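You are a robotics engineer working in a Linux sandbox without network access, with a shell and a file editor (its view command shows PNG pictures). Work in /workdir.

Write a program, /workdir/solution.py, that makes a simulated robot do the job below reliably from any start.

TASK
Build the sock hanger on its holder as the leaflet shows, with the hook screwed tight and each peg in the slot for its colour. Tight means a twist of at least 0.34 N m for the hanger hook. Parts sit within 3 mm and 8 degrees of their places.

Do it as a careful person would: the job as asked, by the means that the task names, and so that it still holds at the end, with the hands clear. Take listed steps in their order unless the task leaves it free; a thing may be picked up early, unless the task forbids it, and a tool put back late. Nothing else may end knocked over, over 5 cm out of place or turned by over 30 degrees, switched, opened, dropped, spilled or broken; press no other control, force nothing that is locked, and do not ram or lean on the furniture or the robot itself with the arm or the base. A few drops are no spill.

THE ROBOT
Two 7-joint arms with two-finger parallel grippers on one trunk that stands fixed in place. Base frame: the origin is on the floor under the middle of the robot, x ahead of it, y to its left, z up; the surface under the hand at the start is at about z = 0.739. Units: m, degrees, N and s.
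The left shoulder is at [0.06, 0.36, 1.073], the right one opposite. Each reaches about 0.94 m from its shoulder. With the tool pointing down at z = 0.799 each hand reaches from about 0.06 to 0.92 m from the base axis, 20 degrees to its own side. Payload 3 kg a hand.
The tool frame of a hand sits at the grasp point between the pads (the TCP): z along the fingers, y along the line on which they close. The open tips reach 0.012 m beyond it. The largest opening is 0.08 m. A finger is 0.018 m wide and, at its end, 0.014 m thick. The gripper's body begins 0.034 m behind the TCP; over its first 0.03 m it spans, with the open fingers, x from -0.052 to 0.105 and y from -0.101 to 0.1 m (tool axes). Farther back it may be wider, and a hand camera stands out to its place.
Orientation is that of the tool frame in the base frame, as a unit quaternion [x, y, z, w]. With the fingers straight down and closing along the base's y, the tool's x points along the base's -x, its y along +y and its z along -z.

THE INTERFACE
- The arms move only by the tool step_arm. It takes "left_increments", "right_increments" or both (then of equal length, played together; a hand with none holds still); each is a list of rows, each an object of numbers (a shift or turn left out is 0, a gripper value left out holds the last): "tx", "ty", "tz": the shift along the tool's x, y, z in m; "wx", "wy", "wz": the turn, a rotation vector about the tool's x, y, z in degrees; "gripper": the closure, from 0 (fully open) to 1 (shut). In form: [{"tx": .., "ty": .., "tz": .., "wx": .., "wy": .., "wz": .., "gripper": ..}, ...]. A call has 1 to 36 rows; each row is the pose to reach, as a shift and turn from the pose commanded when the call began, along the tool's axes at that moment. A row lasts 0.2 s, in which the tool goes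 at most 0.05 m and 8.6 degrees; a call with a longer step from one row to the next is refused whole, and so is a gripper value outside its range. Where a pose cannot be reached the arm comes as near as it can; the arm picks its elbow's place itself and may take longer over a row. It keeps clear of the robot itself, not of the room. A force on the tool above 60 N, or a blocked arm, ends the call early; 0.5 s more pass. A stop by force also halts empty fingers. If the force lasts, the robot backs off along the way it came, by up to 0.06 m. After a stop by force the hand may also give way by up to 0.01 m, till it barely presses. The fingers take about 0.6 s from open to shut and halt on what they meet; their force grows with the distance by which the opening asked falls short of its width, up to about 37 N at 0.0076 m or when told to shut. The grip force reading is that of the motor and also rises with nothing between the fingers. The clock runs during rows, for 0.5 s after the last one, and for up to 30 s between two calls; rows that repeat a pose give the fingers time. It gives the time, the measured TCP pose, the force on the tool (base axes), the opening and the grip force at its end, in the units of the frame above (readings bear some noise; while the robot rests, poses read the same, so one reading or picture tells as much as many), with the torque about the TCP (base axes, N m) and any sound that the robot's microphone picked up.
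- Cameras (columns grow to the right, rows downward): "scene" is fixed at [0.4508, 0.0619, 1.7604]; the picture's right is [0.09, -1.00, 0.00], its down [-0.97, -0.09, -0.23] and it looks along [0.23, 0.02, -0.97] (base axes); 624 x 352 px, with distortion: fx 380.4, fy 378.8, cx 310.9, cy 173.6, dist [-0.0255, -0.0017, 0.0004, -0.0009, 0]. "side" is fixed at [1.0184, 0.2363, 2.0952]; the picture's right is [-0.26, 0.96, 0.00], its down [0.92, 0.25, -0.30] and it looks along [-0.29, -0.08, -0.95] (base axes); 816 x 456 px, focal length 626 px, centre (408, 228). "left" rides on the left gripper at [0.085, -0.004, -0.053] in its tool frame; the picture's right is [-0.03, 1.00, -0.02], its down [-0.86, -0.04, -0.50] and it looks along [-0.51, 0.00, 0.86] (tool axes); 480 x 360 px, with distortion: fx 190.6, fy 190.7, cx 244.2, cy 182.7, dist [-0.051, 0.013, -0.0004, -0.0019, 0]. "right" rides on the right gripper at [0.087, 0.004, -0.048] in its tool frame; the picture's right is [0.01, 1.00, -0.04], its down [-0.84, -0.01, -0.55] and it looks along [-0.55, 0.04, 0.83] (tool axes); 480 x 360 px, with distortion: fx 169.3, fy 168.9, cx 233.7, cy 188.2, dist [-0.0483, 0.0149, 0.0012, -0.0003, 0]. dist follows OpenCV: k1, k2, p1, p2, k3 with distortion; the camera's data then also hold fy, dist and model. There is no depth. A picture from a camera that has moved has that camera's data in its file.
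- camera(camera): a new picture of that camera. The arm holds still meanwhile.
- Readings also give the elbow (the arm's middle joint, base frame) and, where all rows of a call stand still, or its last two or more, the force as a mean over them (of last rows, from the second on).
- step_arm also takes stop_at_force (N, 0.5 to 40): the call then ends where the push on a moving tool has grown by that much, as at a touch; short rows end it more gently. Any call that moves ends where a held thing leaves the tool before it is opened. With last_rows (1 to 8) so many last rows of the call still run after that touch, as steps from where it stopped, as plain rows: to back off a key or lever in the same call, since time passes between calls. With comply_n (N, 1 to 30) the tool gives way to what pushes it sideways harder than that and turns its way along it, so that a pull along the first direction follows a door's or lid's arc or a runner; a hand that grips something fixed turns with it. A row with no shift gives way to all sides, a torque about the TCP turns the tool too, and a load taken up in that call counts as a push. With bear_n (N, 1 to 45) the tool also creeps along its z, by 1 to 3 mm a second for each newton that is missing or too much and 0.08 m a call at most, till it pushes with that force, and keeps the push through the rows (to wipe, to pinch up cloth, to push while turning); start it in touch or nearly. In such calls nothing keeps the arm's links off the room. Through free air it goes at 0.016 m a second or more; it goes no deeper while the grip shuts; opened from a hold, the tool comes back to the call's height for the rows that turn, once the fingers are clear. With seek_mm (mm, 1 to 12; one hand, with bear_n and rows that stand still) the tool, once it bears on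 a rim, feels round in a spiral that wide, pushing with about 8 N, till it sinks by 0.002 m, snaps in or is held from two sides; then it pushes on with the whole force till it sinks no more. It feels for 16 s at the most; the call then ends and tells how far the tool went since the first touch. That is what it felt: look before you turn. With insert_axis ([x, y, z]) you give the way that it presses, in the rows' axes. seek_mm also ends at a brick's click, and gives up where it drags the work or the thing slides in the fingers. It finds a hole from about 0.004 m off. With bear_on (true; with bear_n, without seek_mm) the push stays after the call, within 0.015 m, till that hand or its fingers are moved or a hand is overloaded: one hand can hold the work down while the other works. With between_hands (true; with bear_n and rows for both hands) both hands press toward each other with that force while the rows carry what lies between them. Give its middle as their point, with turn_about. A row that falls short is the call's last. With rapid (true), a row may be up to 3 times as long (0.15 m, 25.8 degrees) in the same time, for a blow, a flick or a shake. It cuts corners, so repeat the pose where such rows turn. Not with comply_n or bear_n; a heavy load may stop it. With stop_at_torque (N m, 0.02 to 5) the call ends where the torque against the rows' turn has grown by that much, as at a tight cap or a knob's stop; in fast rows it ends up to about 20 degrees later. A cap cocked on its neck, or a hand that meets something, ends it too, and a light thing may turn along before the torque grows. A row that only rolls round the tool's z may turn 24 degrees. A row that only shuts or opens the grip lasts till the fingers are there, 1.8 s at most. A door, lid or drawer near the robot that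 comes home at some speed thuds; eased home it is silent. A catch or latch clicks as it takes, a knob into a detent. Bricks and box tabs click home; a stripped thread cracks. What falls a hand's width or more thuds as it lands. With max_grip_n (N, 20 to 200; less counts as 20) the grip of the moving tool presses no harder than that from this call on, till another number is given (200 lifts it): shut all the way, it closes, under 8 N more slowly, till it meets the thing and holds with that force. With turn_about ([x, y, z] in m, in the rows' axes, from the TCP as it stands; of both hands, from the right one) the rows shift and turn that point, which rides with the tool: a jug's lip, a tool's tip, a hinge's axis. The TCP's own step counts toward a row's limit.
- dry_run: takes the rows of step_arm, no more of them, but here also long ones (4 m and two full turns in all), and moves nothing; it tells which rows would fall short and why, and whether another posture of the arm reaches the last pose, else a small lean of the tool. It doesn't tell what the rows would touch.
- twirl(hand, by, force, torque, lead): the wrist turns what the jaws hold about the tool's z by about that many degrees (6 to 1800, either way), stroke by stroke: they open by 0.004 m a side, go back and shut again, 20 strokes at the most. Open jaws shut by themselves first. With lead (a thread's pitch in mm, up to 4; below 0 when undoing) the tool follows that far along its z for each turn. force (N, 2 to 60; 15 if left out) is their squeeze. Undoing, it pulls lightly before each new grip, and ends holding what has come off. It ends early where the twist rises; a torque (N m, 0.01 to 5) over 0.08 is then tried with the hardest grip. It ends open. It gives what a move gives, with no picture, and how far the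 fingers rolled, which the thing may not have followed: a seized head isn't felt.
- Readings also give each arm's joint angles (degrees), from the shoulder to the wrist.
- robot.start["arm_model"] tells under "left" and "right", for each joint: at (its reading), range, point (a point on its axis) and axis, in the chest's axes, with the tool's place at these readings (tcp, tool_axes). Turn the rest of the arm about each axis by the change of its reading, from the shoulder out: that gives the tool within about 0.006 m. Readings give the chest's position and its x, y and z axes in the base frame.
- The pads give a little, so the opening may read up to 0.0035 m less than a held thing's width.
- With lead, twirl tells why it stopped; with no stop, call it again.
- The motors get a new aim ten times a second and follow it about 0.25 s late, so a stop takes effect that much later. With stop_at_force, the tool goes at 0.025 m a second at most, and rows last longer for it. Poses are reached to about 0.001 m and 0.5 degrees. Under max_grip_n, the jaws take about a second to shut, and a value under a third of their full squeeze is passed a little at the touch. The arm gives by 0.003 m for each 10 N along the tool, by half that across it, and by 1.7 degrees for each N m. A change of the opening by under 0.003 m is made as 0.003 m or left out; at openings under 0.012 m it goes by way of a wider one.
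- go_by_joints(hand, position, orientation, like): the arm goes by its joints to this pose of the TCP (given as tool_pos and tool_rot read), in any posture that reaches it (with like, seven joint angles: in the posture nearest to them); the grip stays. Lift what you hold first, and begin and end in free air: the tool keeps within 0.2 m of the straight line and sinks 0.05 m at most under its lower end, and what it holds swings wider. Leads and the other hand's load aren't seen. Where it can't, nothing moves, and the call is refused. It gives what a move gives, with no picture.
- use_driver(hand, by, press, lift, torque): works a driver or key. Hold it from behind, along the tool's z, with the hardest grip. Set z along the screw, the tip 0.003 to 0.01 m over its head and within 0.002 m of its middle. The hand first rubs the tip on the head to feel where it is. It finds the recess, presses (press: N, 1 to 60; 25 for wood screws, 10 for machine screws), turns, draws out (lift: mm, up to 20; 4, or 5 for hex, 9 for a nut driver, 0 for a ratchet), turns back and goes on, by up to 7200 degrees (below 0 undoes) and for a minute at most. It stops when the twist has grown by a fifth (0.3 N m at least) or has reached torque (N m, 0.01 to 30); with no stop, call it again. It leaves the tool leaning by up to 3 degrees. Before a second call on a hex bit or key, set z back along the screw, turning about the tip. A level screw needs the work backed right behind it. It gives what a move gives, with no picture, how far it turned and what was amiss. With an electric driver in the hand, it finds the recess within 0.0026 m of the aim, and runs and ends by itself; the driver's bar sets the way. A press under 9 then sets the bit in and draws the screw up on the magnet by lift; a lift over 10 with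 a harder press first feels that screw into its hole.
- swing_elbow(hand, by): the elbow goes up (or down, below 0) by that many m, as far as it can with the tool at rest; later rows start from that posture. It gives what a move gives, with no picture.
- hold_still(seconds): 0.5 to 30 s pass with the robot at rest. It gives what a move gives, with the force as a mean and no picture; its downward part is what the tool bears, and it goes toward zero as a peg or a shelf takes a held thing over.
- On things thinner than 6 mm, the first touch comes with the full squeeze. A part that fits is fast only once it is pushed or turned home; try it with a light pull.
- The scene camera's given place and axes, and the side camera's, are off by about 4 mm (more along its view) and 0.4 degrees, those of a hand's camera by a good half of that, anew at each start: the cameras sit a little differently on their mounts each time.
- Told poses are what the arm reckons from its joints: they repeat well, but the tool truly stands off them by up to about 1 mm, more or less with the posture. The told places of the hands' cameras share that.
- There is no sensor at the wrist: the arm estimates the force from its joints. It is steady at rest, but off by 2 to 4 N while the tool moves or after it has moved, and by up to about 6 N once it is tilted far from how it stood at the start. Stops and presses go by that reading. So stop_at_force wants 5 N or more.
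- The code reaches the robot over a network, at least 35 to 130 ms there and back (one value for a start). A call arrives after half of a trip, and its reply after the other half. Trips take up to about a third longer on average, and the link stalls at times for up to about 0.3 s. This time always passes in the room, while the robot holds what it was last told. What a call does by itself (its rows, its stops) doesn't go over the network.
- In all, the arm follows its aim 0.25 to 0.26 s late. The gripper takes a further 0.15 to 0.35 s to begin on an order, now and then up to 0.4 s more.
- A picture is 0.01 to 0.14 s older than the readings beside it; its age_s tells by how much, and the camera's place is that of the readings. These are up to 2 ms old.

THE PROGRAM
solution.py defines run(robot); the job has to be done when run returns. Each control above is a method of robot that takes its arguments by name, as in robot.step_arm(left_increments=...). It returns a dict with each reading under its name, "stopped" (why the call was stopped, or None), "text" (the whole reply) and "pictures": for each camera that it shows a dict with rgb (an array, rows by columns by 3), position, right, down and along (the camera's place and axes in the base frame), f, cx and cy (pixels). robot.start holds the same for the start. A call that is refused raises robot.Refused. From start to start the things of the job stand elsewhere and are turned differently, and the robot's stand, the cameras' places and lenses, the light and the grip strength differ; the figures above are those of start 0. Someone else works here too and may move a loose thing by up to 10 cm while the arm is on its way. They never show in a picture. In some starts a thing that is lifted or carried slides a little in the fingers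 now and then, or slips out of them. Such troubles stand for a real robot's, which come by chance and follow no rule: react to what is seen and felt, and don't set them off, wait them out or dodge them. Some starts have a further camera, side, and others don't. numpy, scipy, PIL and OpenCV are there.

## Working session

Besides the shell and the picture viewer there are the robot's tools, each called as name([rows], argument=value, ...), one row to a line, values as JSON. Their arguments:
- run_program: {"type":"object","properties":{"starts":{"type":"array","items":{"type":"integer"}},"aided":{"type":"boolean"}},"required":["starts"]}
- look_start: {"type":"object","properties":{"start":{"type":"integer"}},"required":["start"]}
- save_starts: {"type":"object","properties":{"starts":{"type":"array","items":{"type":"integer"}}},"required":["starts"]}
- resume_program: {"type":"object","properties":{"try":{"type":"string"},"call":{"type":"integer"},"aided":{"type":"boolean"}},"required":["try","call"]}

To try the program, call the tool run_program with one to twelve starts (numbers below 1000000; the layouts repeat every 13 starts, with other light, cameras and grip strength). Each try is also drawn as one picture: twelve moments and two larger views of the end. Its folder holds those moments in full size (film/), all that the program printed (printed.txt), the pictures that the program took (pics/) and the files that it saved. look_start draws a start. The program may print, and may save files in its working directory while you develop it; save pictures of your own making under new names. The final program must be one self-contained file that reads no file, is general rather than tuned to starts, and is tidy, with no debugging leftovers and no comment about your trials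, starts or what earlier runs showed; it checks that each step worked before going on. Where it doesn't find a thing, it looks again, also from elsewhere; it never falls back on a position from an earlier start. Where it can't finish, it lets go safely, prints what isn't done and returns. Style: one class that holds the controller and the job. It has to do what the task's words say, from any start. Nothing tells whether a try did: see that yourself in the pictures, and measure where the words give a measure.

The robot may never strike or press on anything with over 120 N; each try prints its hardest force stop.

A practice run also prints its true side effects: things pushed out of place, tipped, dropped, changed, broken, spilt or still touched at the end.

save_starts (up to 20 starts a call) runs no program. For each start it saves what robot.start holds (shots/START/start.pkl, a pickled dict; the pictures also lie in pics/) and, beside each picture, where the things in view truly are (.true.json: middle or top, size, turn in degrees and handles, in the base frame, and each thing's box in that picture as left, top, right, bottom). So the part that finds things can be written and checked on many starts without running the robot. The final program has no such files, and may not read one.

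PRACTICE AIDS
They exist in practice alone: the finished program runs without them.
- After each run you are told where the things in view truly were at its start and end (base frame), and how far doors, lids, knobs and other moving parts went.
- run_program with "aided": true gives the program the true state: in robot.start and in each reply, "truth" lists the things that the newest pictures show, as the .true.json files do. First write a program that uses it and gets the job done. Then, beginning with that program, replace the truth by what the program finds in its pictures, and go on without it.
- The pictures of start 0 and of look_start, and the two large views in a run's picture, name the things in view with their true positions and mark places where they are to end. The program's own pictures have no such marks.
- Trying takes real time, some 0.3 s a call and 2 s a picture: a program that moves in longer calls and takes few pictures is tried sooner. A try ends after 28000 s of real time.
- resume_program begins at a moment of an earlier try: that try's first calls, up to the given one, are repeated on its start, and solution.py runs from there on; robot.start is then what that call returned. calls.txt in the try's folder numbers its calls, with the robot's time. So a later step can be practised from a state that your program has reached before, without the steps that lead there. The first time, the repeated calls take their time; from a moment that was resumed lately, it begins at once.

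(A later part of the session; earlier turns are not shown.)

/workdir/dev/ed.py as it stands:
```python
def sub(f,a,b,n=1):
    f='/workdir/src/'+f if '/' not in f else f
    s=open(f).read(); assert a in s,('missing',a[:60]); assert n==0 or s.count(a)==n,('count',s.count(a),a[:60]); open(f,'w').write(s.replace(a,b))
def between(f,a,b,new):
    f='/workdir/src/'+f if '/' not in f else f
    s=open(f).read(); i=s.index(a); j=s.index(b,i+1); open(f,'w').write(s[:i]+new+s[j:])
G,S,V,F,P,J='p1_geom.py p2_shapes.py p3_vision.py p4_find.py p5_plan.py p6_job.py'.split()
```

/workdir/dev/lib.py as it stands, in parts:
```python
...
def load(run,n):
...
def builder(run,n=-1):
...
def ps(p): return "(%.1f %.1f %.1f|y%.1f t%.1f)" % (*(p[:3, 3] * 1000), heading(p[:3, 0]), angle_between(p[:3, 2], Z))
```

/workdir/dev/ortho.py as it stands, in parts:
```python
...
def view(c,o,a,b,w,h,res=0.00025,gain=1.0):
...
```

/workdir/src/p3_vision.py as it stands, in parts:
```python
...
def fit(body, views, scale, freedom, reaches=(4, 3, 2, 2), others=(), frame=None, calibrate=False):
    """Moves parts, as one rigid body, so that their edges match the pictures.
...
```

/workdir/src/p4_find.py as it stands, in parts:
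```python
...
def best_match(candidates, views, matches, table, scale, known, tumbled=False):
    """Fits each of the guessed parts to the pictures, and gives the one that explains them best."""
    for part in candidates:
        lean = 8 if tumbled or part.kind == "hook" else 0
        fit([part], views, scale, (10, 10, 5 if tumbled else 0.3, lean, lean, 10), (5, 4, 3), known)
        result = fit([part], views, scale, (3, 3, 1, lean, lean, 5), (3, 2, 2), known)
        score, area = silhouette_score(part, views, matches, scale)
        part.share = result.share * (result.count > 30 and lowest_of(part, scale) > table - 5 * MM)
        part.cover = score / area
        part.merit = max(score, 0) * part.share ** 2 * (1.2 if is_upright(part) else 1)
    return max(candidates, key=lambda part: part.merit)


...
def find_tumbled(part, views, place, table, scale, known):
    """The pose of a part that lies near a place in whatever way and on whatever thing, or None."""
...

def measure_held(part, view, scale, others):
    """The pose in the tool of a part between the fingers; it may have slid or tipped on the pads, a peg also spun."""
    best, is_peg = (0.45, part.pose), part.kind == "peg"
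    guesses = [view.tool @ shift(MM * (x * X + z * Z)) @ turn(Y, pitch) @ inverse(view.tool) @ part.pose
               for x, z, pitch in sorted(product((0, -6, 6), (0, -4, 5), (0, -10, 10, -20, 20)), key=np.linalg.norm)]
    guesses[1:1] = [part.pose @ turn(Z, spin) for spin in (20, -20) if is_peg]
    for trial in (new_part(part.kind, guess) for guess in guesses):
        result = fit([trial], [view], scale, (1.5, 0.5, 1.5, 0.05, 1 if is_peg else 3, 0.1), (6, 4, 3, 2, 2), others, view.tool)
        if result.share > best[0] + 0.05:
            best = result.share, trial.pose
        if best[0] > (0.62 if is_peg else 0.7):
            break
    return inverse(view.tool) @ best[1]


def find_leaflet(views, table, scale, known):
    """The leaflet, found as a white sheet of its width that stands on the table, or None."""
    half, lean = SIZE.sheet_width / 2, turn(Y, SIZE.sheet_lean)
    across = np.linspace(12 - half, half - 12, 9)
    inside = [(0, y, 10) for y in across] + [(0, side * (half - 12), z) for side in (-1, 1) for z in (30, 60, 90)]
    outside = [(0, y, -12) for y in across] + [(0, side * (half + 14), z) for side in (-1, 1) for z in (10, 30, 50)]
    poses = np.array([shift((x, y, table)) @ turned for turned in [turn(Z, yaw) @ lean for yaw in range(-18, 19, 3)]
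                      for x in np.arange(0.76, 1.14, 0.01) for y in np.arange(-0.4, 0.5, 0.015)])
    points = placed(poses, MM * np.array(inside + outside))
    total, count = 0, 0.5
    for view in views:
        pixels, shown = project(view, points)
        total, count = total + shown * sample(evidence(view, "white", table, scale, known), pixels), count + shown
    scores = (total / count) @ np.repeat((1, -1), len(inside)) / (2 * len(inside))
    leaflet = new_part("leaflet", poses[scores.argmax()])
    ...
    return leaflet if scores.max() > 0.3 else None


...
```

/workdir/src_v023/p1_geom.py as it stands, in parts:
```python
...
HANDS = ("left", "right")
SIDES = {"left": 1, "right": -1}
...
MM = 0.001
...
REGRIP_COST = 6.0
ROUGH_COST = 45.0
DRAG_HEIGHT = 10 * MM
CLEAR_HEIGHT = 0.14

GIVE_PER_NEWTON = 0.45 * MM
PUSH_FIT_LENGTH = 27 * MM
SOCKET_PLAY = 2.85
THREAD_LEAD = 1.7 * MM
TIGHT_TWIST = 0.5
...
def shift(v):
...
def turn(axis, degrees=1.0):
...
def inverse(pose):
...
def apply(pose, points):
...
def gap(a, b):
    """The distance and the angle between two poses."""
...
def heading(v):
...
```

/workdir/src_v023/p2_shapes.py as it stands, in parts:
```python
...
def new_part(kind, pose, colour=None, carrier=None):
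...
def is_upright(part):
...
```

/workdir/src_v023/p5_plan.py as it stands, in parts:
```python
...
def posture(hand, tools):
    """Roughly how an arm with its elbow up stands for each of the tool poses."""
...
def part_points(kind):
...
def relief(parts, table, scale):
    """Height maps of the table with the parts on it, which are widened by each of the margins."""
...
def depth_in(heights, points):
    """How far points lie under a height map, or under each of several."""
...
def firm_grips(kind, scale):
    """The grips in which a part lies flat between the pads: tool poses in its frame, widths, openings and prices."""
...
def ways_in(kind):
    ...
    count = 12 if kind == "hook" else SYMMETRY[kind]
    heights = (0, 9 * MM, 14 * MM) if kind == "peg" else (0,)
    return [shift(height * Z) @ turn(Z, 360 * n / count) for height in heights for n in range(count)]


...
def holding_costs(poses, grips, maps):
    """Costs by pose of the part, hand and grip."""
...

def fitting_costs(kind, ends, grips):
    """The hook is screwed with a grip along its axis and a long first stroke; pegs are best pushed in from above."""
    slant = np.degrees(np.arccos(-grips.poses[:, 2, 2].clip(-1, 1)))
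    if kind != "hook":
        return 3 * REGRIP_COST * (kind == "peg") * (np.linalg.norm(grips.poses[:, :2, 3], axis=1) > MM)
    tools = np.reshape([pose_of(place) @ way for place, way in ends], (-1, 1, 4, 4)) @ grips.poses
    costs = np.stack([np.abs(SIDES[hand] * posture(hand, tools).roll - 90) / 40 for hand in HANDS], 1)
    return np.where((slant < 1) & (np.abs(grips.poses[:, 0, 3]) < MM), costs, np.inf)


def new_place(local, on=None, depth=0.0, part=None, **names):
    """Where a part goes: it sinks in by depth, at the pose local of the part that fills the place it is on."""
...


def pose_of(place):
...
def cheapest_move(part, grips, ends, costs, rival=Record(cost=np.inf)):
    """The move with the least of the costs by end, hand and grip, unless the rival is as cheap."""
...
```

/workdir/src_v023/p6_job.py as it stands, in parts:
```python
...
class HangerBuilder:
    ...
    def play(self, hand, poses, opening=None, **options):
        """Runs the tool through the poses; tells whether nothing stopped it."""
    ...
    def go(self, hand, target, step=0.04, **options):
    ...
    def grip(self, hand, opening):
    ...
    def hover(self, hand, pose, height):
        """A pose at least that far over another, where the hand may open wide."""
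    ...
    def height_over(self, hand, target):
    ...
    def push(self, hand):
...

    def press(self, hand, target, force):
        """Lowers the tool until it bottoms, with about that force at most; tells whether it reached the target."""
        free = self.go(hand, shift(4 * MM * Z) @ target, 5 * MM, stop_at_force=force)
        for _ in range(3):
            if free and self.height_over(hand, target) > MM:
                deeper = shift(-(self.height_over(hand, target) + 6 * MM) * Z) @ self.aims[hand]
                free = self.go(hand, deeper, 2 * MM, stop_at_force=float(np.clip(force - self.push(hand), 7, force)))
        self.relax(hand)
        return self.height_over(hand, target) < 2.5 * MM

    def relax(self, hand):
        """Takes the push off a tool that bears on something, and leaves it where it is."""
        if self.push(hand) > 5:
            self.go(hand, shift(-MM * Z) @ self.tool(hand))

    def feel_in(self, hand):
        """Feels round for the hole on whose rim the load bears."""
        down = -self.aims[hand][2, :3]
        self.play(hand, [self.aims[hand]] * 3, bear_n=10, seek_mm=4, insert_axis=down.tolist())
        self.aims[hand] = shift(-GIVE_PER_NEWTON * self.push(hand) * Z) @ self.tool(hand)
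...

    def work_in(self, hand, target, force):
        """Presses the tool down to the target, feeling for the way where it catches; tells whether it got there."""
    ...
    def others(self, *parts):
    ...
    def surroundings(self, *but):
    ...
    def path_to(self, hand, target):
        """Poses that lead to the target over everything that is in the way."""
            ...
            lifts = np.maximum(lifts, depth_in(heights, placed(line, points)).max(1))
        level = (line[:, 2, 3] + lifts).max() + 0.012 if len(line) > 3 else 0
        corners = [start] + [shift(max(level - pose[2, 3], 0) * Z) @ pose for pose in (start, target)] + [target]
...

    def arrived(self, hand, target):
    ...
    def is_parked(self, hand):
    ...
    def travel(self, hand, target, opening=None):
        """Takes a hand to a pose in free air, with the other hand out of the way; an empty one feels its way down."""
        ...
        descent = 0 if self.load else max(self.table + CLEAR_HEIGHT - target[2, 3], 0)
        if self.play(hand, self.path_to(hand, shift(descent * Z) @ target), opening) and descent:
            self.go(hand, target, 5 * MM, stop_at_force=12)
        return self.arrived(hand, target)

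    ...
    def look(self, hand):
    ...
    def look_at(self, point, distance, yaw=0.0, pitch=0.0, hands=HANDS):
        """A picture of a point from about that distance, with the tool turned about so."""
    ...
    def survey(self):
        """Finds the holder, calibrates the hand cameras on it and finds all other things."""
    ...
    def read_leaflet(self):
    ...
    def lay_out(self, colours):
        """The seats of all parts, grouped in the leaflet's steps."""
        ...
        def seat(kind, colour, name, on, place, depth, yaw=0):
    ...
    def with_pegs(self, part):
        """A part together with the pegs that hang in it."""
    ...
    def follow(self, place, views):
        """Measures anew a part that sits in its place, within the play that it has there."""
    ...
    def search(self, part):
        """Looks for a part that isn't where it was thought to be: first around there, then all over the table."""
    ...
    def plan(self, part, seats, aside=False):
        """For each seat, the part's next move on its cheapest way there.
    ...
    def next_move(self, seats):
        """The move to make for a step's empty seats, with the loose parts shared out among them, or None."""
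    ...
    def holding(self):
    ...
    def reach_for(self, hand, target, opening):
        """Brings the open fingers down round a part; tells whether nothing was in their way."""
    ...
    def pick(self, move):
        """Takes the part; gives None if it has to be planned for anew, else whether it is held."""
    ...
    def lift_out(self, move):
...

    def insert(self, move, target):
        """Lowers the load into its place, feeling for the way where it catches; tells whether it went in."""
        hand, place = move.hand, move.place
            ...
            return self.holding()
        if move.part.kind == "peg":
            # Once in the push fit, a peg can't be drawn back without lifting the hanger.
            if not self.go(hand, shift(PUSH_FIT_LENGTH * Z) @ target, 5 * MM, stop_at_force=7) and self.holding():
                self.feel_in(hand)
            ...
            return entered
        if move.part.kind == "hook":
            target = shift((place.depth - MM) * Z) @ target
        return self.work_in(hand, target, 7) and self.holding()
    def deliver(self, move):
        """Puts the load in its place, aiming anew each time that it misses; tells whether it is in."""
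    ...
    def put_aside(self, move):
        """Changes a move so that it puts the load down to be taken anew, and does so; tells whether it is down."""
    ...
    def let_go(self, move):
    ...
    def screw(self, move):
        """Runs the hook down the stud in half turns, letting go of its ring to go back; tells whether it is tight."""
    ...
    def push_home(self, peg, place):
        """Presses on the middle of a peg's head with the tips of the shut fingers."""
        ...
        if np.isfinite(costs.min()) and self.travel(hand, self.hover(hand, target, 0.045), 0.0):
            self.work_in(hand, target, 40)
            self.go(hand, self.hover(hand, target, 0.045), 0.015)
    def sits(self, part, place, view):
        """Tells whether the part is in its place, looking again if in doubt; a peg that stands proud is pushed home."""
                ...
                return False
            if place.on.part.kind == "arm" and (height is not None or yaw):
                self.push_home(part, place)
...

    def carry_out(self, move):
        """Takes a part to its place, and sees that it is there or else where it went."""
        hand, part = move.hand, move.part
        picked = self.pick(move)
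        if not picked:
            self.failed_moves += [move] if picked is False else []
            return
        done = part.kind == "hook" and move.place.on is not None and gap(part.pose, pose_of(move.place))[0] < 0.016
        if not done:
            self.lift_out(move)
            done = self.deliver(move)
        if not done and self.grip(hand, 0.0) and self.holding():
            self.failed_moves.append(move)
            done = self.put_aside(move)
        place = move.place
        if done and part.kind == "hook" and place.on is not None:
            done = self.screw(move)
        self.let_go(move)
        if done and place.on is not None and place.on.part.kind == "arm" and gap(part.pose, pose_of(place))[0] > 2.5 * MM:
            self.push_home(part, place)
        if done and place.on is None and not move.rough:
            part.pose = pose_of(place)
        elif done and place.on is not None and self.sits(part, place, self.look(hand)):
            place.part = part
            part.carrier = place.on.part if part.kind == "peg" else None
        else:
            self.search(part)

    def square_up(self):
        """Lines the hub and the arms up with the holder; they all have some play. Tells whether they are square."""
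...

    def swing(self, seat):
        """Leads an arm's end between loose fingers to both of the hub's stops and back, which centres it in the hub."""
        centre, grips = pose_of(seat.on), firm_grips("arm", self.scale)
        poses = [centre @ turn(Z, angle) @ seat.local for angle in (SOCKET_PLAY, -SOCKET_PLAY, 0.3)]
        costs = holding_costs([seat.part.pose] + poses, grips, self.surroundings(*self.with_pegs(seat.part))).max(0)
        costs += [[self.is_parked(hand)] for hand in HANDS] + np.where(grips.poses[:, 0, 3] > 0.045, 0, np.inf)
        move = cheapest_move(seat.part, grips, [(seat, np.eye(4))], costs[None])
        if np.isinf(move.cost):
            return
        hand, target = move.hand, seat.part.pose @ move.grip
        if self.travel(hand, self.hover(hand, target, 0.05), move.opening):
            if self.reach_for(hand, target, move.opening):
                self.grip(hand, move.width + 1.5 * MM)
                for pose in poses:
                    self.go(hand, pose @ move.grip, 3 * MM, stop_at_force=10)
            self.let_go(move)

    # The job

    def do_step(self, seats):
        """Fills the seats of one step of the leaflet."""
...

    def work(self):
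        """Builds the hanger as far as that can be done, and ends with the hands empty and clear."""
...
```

```bash
cd /workdir; cp src_v023/p3_vision.py src/; cat > tmp/e.py <<'E'
exec(open('/workdir/dev/ed.py').read())
between(F,'def measure_held','def find_leaflet','''def measure_held(part, view, scale, others):
    """The pose in the tool of a part between the fingers; it may have slid or turned on the pads.

    A peg is seen nearly end on, so only small shifts of it can be told apart.
    """
    best, is_peg = (0.45, part.pose), part.kind == "peg"
    for x, z, pitch in sorted(product((0, -6, 6), (0, -4, 5), (0, -10, 10, -20, 20)), key=np.linalg.norm):
        trial = new_part(part.kind, view.tool @ shift(MM * (x * X + z * Z)) @ turn(Y, pitch) @ inverse(view.tool) @ part.pose)
        result = fit([trial], [view], scale, (1.5, 0.5, 1.5, 0.05, 1 if is_peg else 3, 0.1), (6, 4, 3, 2, 2), others, view.tool)
        if result.share > best[0] + 0.05:
            best = result.share, trial.pose
        if best[0] > 0.7 or is_peg:
            break
    return inverse(view.tool) @ best[1]


''')
sub(F,'''    for part in candidates:
        lean = 8 if tumbled or part.kind == "hook" else 0
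''','''    heights = relief(known, table, scale)[1]
    for part in candidates:
        lean = 8 if tumbled or part.kind == "hook" else 0
''')
sub(F,'''        part.merit = max(score, 0) * part.share ** 2 * (1.2 if is_upright(part) else 1)
''','''        floats = depth_in(heights, apply(part.pose, scale * part_points(part.kind))).max() < -5 * MM
        part.merit = max(score, 0) * part.share ** 2 * (0.4 if floats else 1.2 if is_upright(part) else 1)
''')
sub(P,'''    heights = (0, 9 * MM, 14 * MM) if kind == "peg" else (0,)''','''    heights = (0, 9 * MM, 14 * MM, PUSH_FIT_LENGTH) if kind == "peg" else (0,)''')
between(P,'def fitting_costs','def new_place','''def fitting_costs(kind, ends, grips):
    """Pegs are best held from above and across their slot; the hook along its axis, for a long first stroke."""
    if kind != "hook":
        off_axis = np.linalg.norm(grips.poses[:, :2, 3], axis=1) > MM
        return (kind == "peg") * (3 * REGRIP_COST * off_axis + 1.5 * np.abs(grips.poses[:, 0, 1]))
    tools = np.reshape([pose_of(place) @ way for place, way in ends], (-1, 1, 4, 4)) @ grips.poses
    costs = np.stack([np.abs(SIDES[hand] * posture(hand, tools).roll - 90) / 40 for hand in HANDS], 1)
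    return np.where((grips.poses[:, 2, 2] < -0.999) & (np.abs(grips.poses[:, 0, 3]) < MM), costs, np.inf)


''')
sub(G,'''PUSH_FIT_LENGTH = 27 * MM
''','''PUSH_FIT_LENGTH = 27 * MM
PUSH_FIT_FORCE = 45.0
''')
between(J,'    def press(self','    def relax','''    def press(self, hand, target, force):
        """Lowers the tool until it bottoms, with about that force at most; tells whether it reached the target."""
        def room():
            return float(np.clip(force - self.push(hand), 7, min(force, 40)))

        free = self.height_over(hand, target) < 4 * MM or self.go(hand, shift(4 * MM * Z) @ target, 5 * MM, stop_at_force=room())
        for _ in range(3):
            if free and self.height_over(hand, target) > MM:
                deeper = shift(-(self.height_over(hand, target) + 6 * MM) * Z) @ self.aims[hand]
                free = self.go(hand, deeper, 2 * MM, stop_at_force=room())
        self.relax(hand)
        return self.height_over(hand, target) < 2.5 * MM

''')
sub(J,'''    def feel_in(self, hand):''','''    def feel_in(self, hand, width=4):''')
sub(J,'seek_mm=4,','seek_mm=width,')
sub(J,'''.max() + 0.012 if len(line) > 3 else 0''','''.max() + 0.025 if len(line) > 3 else 0''')
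sub(J,'''        if self.play(hand, self.path_to(hand, shift(descent * Z) @ target), opening) and descent:
            self.go(hand, target, 5 * MM, stop_at_force=12)
''','''        over = shift(descent * Z) @ target
        if not self.play(hand, self.path_to(hand, over), opening) and not self.reading["stopped"]:
            self.play(hand, self.path_to(hand, over), opening)
        if descent and self.arrived(hand, over):
            self.go(hand, target, 5 * MM, stop_at_force=12)
''')
between(J,'''        if move.part.kind == "peg":
            # Once in''','''        if move.part.kind == "hook":
            target = shift((place.depth''','''        if move.part.kind == "peg":
            return self.insert_peg(move, target)
''')
sub(J,'''    def insert(self, move, target):
''','''    def insert_peg(self, move, target):
        """Lowers a peg into a slot. Once in, it stays: drawing it out of the push fit would lift the hanger."""
        hand, in_rack = move.hand, move.place.on.part.kind == "rack"
        entry, rim = (shift((height - move.way[2, 3]) * Z) @ target for height in (PUSH_FIT_LENGTH, move.place.depth))
        if not self.go(hand, entry, 5 * MM, stop_at_force=7) and self.holding():
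            # An arm is too narrow to feel round on its top.
            if in_rack or self.height_over(hand, rim) < -0.012:
                self.feel_in(hand, 8 if in_rack else 3)
        entered = self.height_over(hand, rim) < -0.02
        if entered and self.holding():
            self.press(hand, target, 7 if in_rack else PUSH_FIT_FORCE)
        return entered

    def insert(self, move, target):
''')
sub(J,'self.work_in(hand, target, 40)','self.work_in(hand, target, PUSH_FIT_FORCE)')
sub(J,'''        if done and place.on is not None and place.on.part.kind == "arm" and gap(part.pose, pose_of(place))[0] > 2.5 * MM:
            self.push_home(part, place)
''','')
between(J,'    def swing(self','    # The job','''    def swing(self, seat):
        """Leads an arm by one of its pegs to both of the hub's stops and back, which centres it in the hub."""
        centre, grips, moves = pose_of(seat.on), firm_grips("peg", self.scale), []
        motions = [centre @ turn(Z, angle) @ seat.local @ inverse(seat.part.pose) for angle in (SOCKET_PLAY, -SOCKET_PLAY, 0)]
        for peg in self.with_pegs(seat.part)[1:]:
            costs = holding_costs([peg.pose] + [motion @ peg.pose for motion in motions], grips, self.surroundings(peg)).max(0)
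            costs += [[self.is_parked(hand) - 200 * gap(peg.pose, centre)[0]] for hand in HANDS]
            moves.append(cheapest_move(peg, grips, [(seat, np.eye(4))], costs[None]))
        move = min(moves, key=lambda move: move.cost)
        if np.isinf(move.cost):
            return
        hand, target = move.hand, move.part.pose @ move.grip
        if self.travel(hand, self.hover(hand, target, 0.05), move.opening):
            if self.reach_for(hand, target, move.opening):
                self.grip(hand, 0.0)
                for motion in motions:
                    self.go(hand, motion @ target, 3 * MM, stop_at_force=10)
            self.let_go(move)

''')
E
python tmp/e.py; cd dev; cat u3.py; python h3.py
```

```text
from sim import *
b=prepared(sys.argv[1])
steps=b.lay_out(['yellow','blue','red']); b.seats=sum(steps,[])
_p=b.plan
def plan(part,seats,aside=False):
    ms=_p(part,seats,aside); g=firm_grips(part.kind,b.scale)
    print('   ',part.kind,ps(part.pose),'take',b.taking_costs(part,g).min(1).round(1),'aside' if aside else '',['%s%.0f%s%s'%(m.hand[0],m.cost,'~' if m.rough else '','' if hasattr(m.place,'name') else '>') if np.isfinite(m.cost) else 'inf' for m in ms]); return ms
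b.plan=plan
_h=b.hemmed_in_by
def h(seat,loose):
    r=_h(seat,loose)
    if r: print('    hem',seat.name,[ps(p.pose) for p in r])
    return r
b.hemmed_in_by=h
n=0
for seats in steps[:3]:
    while n<int(sys.argv[2]):
        empty=[s for s in seats if s.part is None]
        if not empty: break
        m=b.next_move(empty); n+=1
        m.part.pose=pose_of(m.place)@m.way
        if m.place.on is not None: m.place.part=m.part
        print('->',getattr(m.place,'name','spot'),ps(m.part.pose),m.hand,round(m.cost))
mean [0.7587 0.9866 0.3844] p95 [1.3754 3.0674 0.774 ]
  020_start3/71 d2.0 y0 t0.1/0
  020_start8/88 d0.4 y-13 t0.2/4
  023_start17/72 d1.9 y0 t0.9/0
  023_start24/67 d0.2 y-22 t0.4/0
```

```bash
cd /workdir; cat > tmp/e.py <<'E'
exec(open('/workdir/dev/ed.py').read())
sub(J,'''            if place.on.part.kind == "arm" and (height is not None or yaw):''','''            if place.on.part.kind == "arm" and (height is not None or yaw and self.follow(place.on, [view])):''')
between(J,'    def square_up(self','    def swing(','''    def inspect(self):
        """Sees that the hub and the arms are still in their seats, and looks for those that aren't."""
        hub, doubtful = self.seats[0], [seat for seat in self.seats[:5] if seat.part is not None]
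        for yaw in (0, 50, -50) if doubtful else ():
            view = self.look_at(apply(self.holder.pose, 0.08 * Z), 0.22, yaw, -10)
            self.follow(hub.on, [view])
            shown = [seat for seat in doubtful if self.follow(seat, [view])]
            doubtful = [seat for seat in doubtful if not any(seat is other or seat is hub for other in shown)]
            if not doubtful:
                return
        if self.seats[5].part is not None:
            raise RuntimeError("the hanger has come off its holder")
        lost = [seat.part for seat in doubtful]
        self.parts = self.others(*lost)
        for seat, part in zip(doubtful, lost):
            seat.part = None
            self.search(part)

    def square_up(self):
        """Lines the hub and the arms up with the holder; they all have some play. Tells whether they are square."""
        hub, *arms = self.seats[:5]
        for attempt in range(9):
            turns = np.abs([heading((inverse(pose_of(hub) @ arm.local) @ arm.part.pose)[:3, 0]) for arm in arms])
            if attempt == 8 or attempt and turns.max() < 0.8 + 0.08 * attempt:
                return turns.max() < 2
            self.swing(arms[turns.argmax()])
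            self.inspect()

''')
between(J,'    def do_step(self','    def work(self','''    def advance(self, step):
        """Makes one move toward filling the seats of a step of the leaflet."""
        kind, colour, empty = step[0].kind, step[0].colour, [seat for seat in step if seat.part is None]
        move = self.next_move(empty)
        if move is None:
            known = sum((part.kind, part.colour) == (kind, colour) for part in self.parts)
            if known == len(step) or not self.search(new_part(kind, self.holder.pose, colour)):
                raise RuntimeError(f"no {colour} {kind} can be brought to its seat")
        elif not self.carry_out(move) or all(seat.part is not None for seat in step):
            self.inspect()

    def build(self):
        self.survey()
        steps = self.lay_out(self.read_leaflet())
        self.seats = sum(steps, [])
        for _ in range(MOST_MOVES):
            open_steps = [step for step in steps if any(seat.part is None for seat in step)]
            if not open_steps:
                break
            self.advance(open_steps[0])
        else:
            raise RuntimeError("too many moves went wrong")
        if not self.square_up():
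            raise RuntimeError("the arms don't line up with the holder")

''')
sub(G,'ROUGH_COST = 45.0\n','ROUGH_COST = 45.0\nMOST_MOVES = 60\n')
between(J,'    def carry_out(self','    def inspect(','''    def carry_out(self, move):
        """Takes a part to its place, and sees that it is there or else where it went; tells whether all went to plan."""
        hand, part = move.hand, move.part
        picked = self.pick(move)
        if not picked:
            self.failed_moves += [move] if picked is False else []
            return False
        done = part.kind == "hook" and move.place.on is not None and gap(part.pose, pose_of(move.place))[0] < 0.016
        if not done:
            self.lift_out(move)
            done = self.deliver(move)
        if not done and self.grip(hand, 0.0) and self.holding():
            self.failed_moves.append(move)
            done = self.put_aside(move)
        place = move.place
        if done and part.kind == "hook" and place.on is not None:
            done = self.screw(move)
        self.let_go(move)
        if done and place.on is None and not move.rough:
            part.pose = pose_of(place)
        elif done and place.on is not None and self.sits(part, place, self.look(hand)):
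            place.part = part
            part.carrier = place.on.part if part.kind == "peg" else None
        else:
            self.search(part)
            return False
        return True

''')
E
python tmp/e.py; cd dev; grep -n "take_note" ../runs/023_start22/log.txt | head; cat u4.py
```

```text
175:      take_note arm/white(699.2 85.9 730.4|y-110.9 t0.0) view19
267:        take_note arm/white(843.0 -33.0 730.2|y-91.3 t0.0) view28
342:      take_note arm/white(786.5 -570.6 765.5|y164.9 t178.7) view34
658:        take_note arm/white(718.7 70.0 730.6|y-89.7 t0.0) view55
855:      take_note hook/teal(665.0 -201.7 755.8|y57.2 t107.2) view67
"""u4.py RUN view : next move from a saved state"""
from sim import *
b=builder(sys.argv[1],int(sys.argv[2])); b.failed_moves=[]; b.load=None
for k in range(int(sys.argv[3])):
    empty=[s for s in b.seats if s.part is None]; empty=[s for s in empty if (s.kind,s.colour)==(empty[0].kind,empty[0].colour)]
    t=time.time(); m=b.next_move(empty)
    if m is None: print('none'); break
    print(m.part.kind,ps(m.part.pose),'x.z %.2f'%m.part.pose[2,0],'cost %.1f'%m.cost,m.hand,'rough' if m.rough else '','open %.0f'%(m.opening/MM),'grip',ps(m.grip),'tool',ps(m.part.pose@m.grip),'->',ps(pose_of(m.place)@m.way),ps(pose_of(m.place)@m.way@m.grip),'%.0fs'%(time.time()-t))
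    m.part.pose=pose_of(m.place)
    if m.place.on is not None: m.place.part=m.part
```

```bash
cd /workdir/dev; grep -n "look_at" ../runs/023_start22/log.txt | sed -n '22,30p' | cut -c1-100; cat > h9.py <<'E'
from lib import *
b=builder('023_start22',34); V=[load('023_start22',n).view for n in (32,33,34)]
part=new_part('arm',np.eye(4),'white')
print(ps(find_tumbled(part,V,np.array([.787,-.57,.7363]),b.table,b.scale,b.parts)))
E
python h9.py; (OMP_NUM_THREADS=1 python sim.py 6 023_start12 023_start15 > ../tmp/o1 & OMP_NUM_THREADS=1 python sim.py 6 023_start20 023_start17 > ../tmp/o2; wait); cat ../tmp/o1 ../tmp/o2
```

```text
152:      =look_at view16 
153:      look_at [0.718  0.128  0.7363] 0.16 -110
160:      =look_at view17 
161:      look_at [0.718  0.128  0.7363] 0.16 0
167:      =look_at view18 
168:      look_at [0.718  0.128  0.7363] 0.16 110
174:      =look_at view19 
213:      look_at [ 0.8588 -0.0381  0.7459] 0.2 -45
220:      =look_at view22 
(786.6 -569.8 730.5|y164.9 t0.0)
start12 huR12 arL18> arL5 arL7 arL5 arL5 hoL18> hoL4 peR19 peR9 peR3 peR2 peL10 peR4 peR1 peR1 peR15 peR5 peR0 peR0 [85s]
start15 huL~46> huL0 arL3 arL1 arL0 arL0 hoL15> hoL0 peR4 peL4 peL3 peL1 peR9> peR7> peL3 peL0 peL0 peR0 peL7 peL2 peR0 peL0 [95s]
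start20 hoL~56> huL0 arL3 arL0 arL0 arL0 hoL13> hoL0 peL4 peR3 peL3 peL2 peL8 peR6 peR1 peL0 peR5 peL5 peR2 peL0 [92s]
start17 arL12> huL0 arL2 arL1 arL0 arL0 hoL13> hoL0 peL7 peR6 peR3 peR3 peR11 peR5 peR3 peR1 peR17> peL7 peR6 peR0 peR0 [90s]
```

```bash
cd /workdir; cat src/p*.py dev/debug.py > solution.py; python -c "import ast;ast.parse(open('solution.py').read())"
```

```text
(no output)
```

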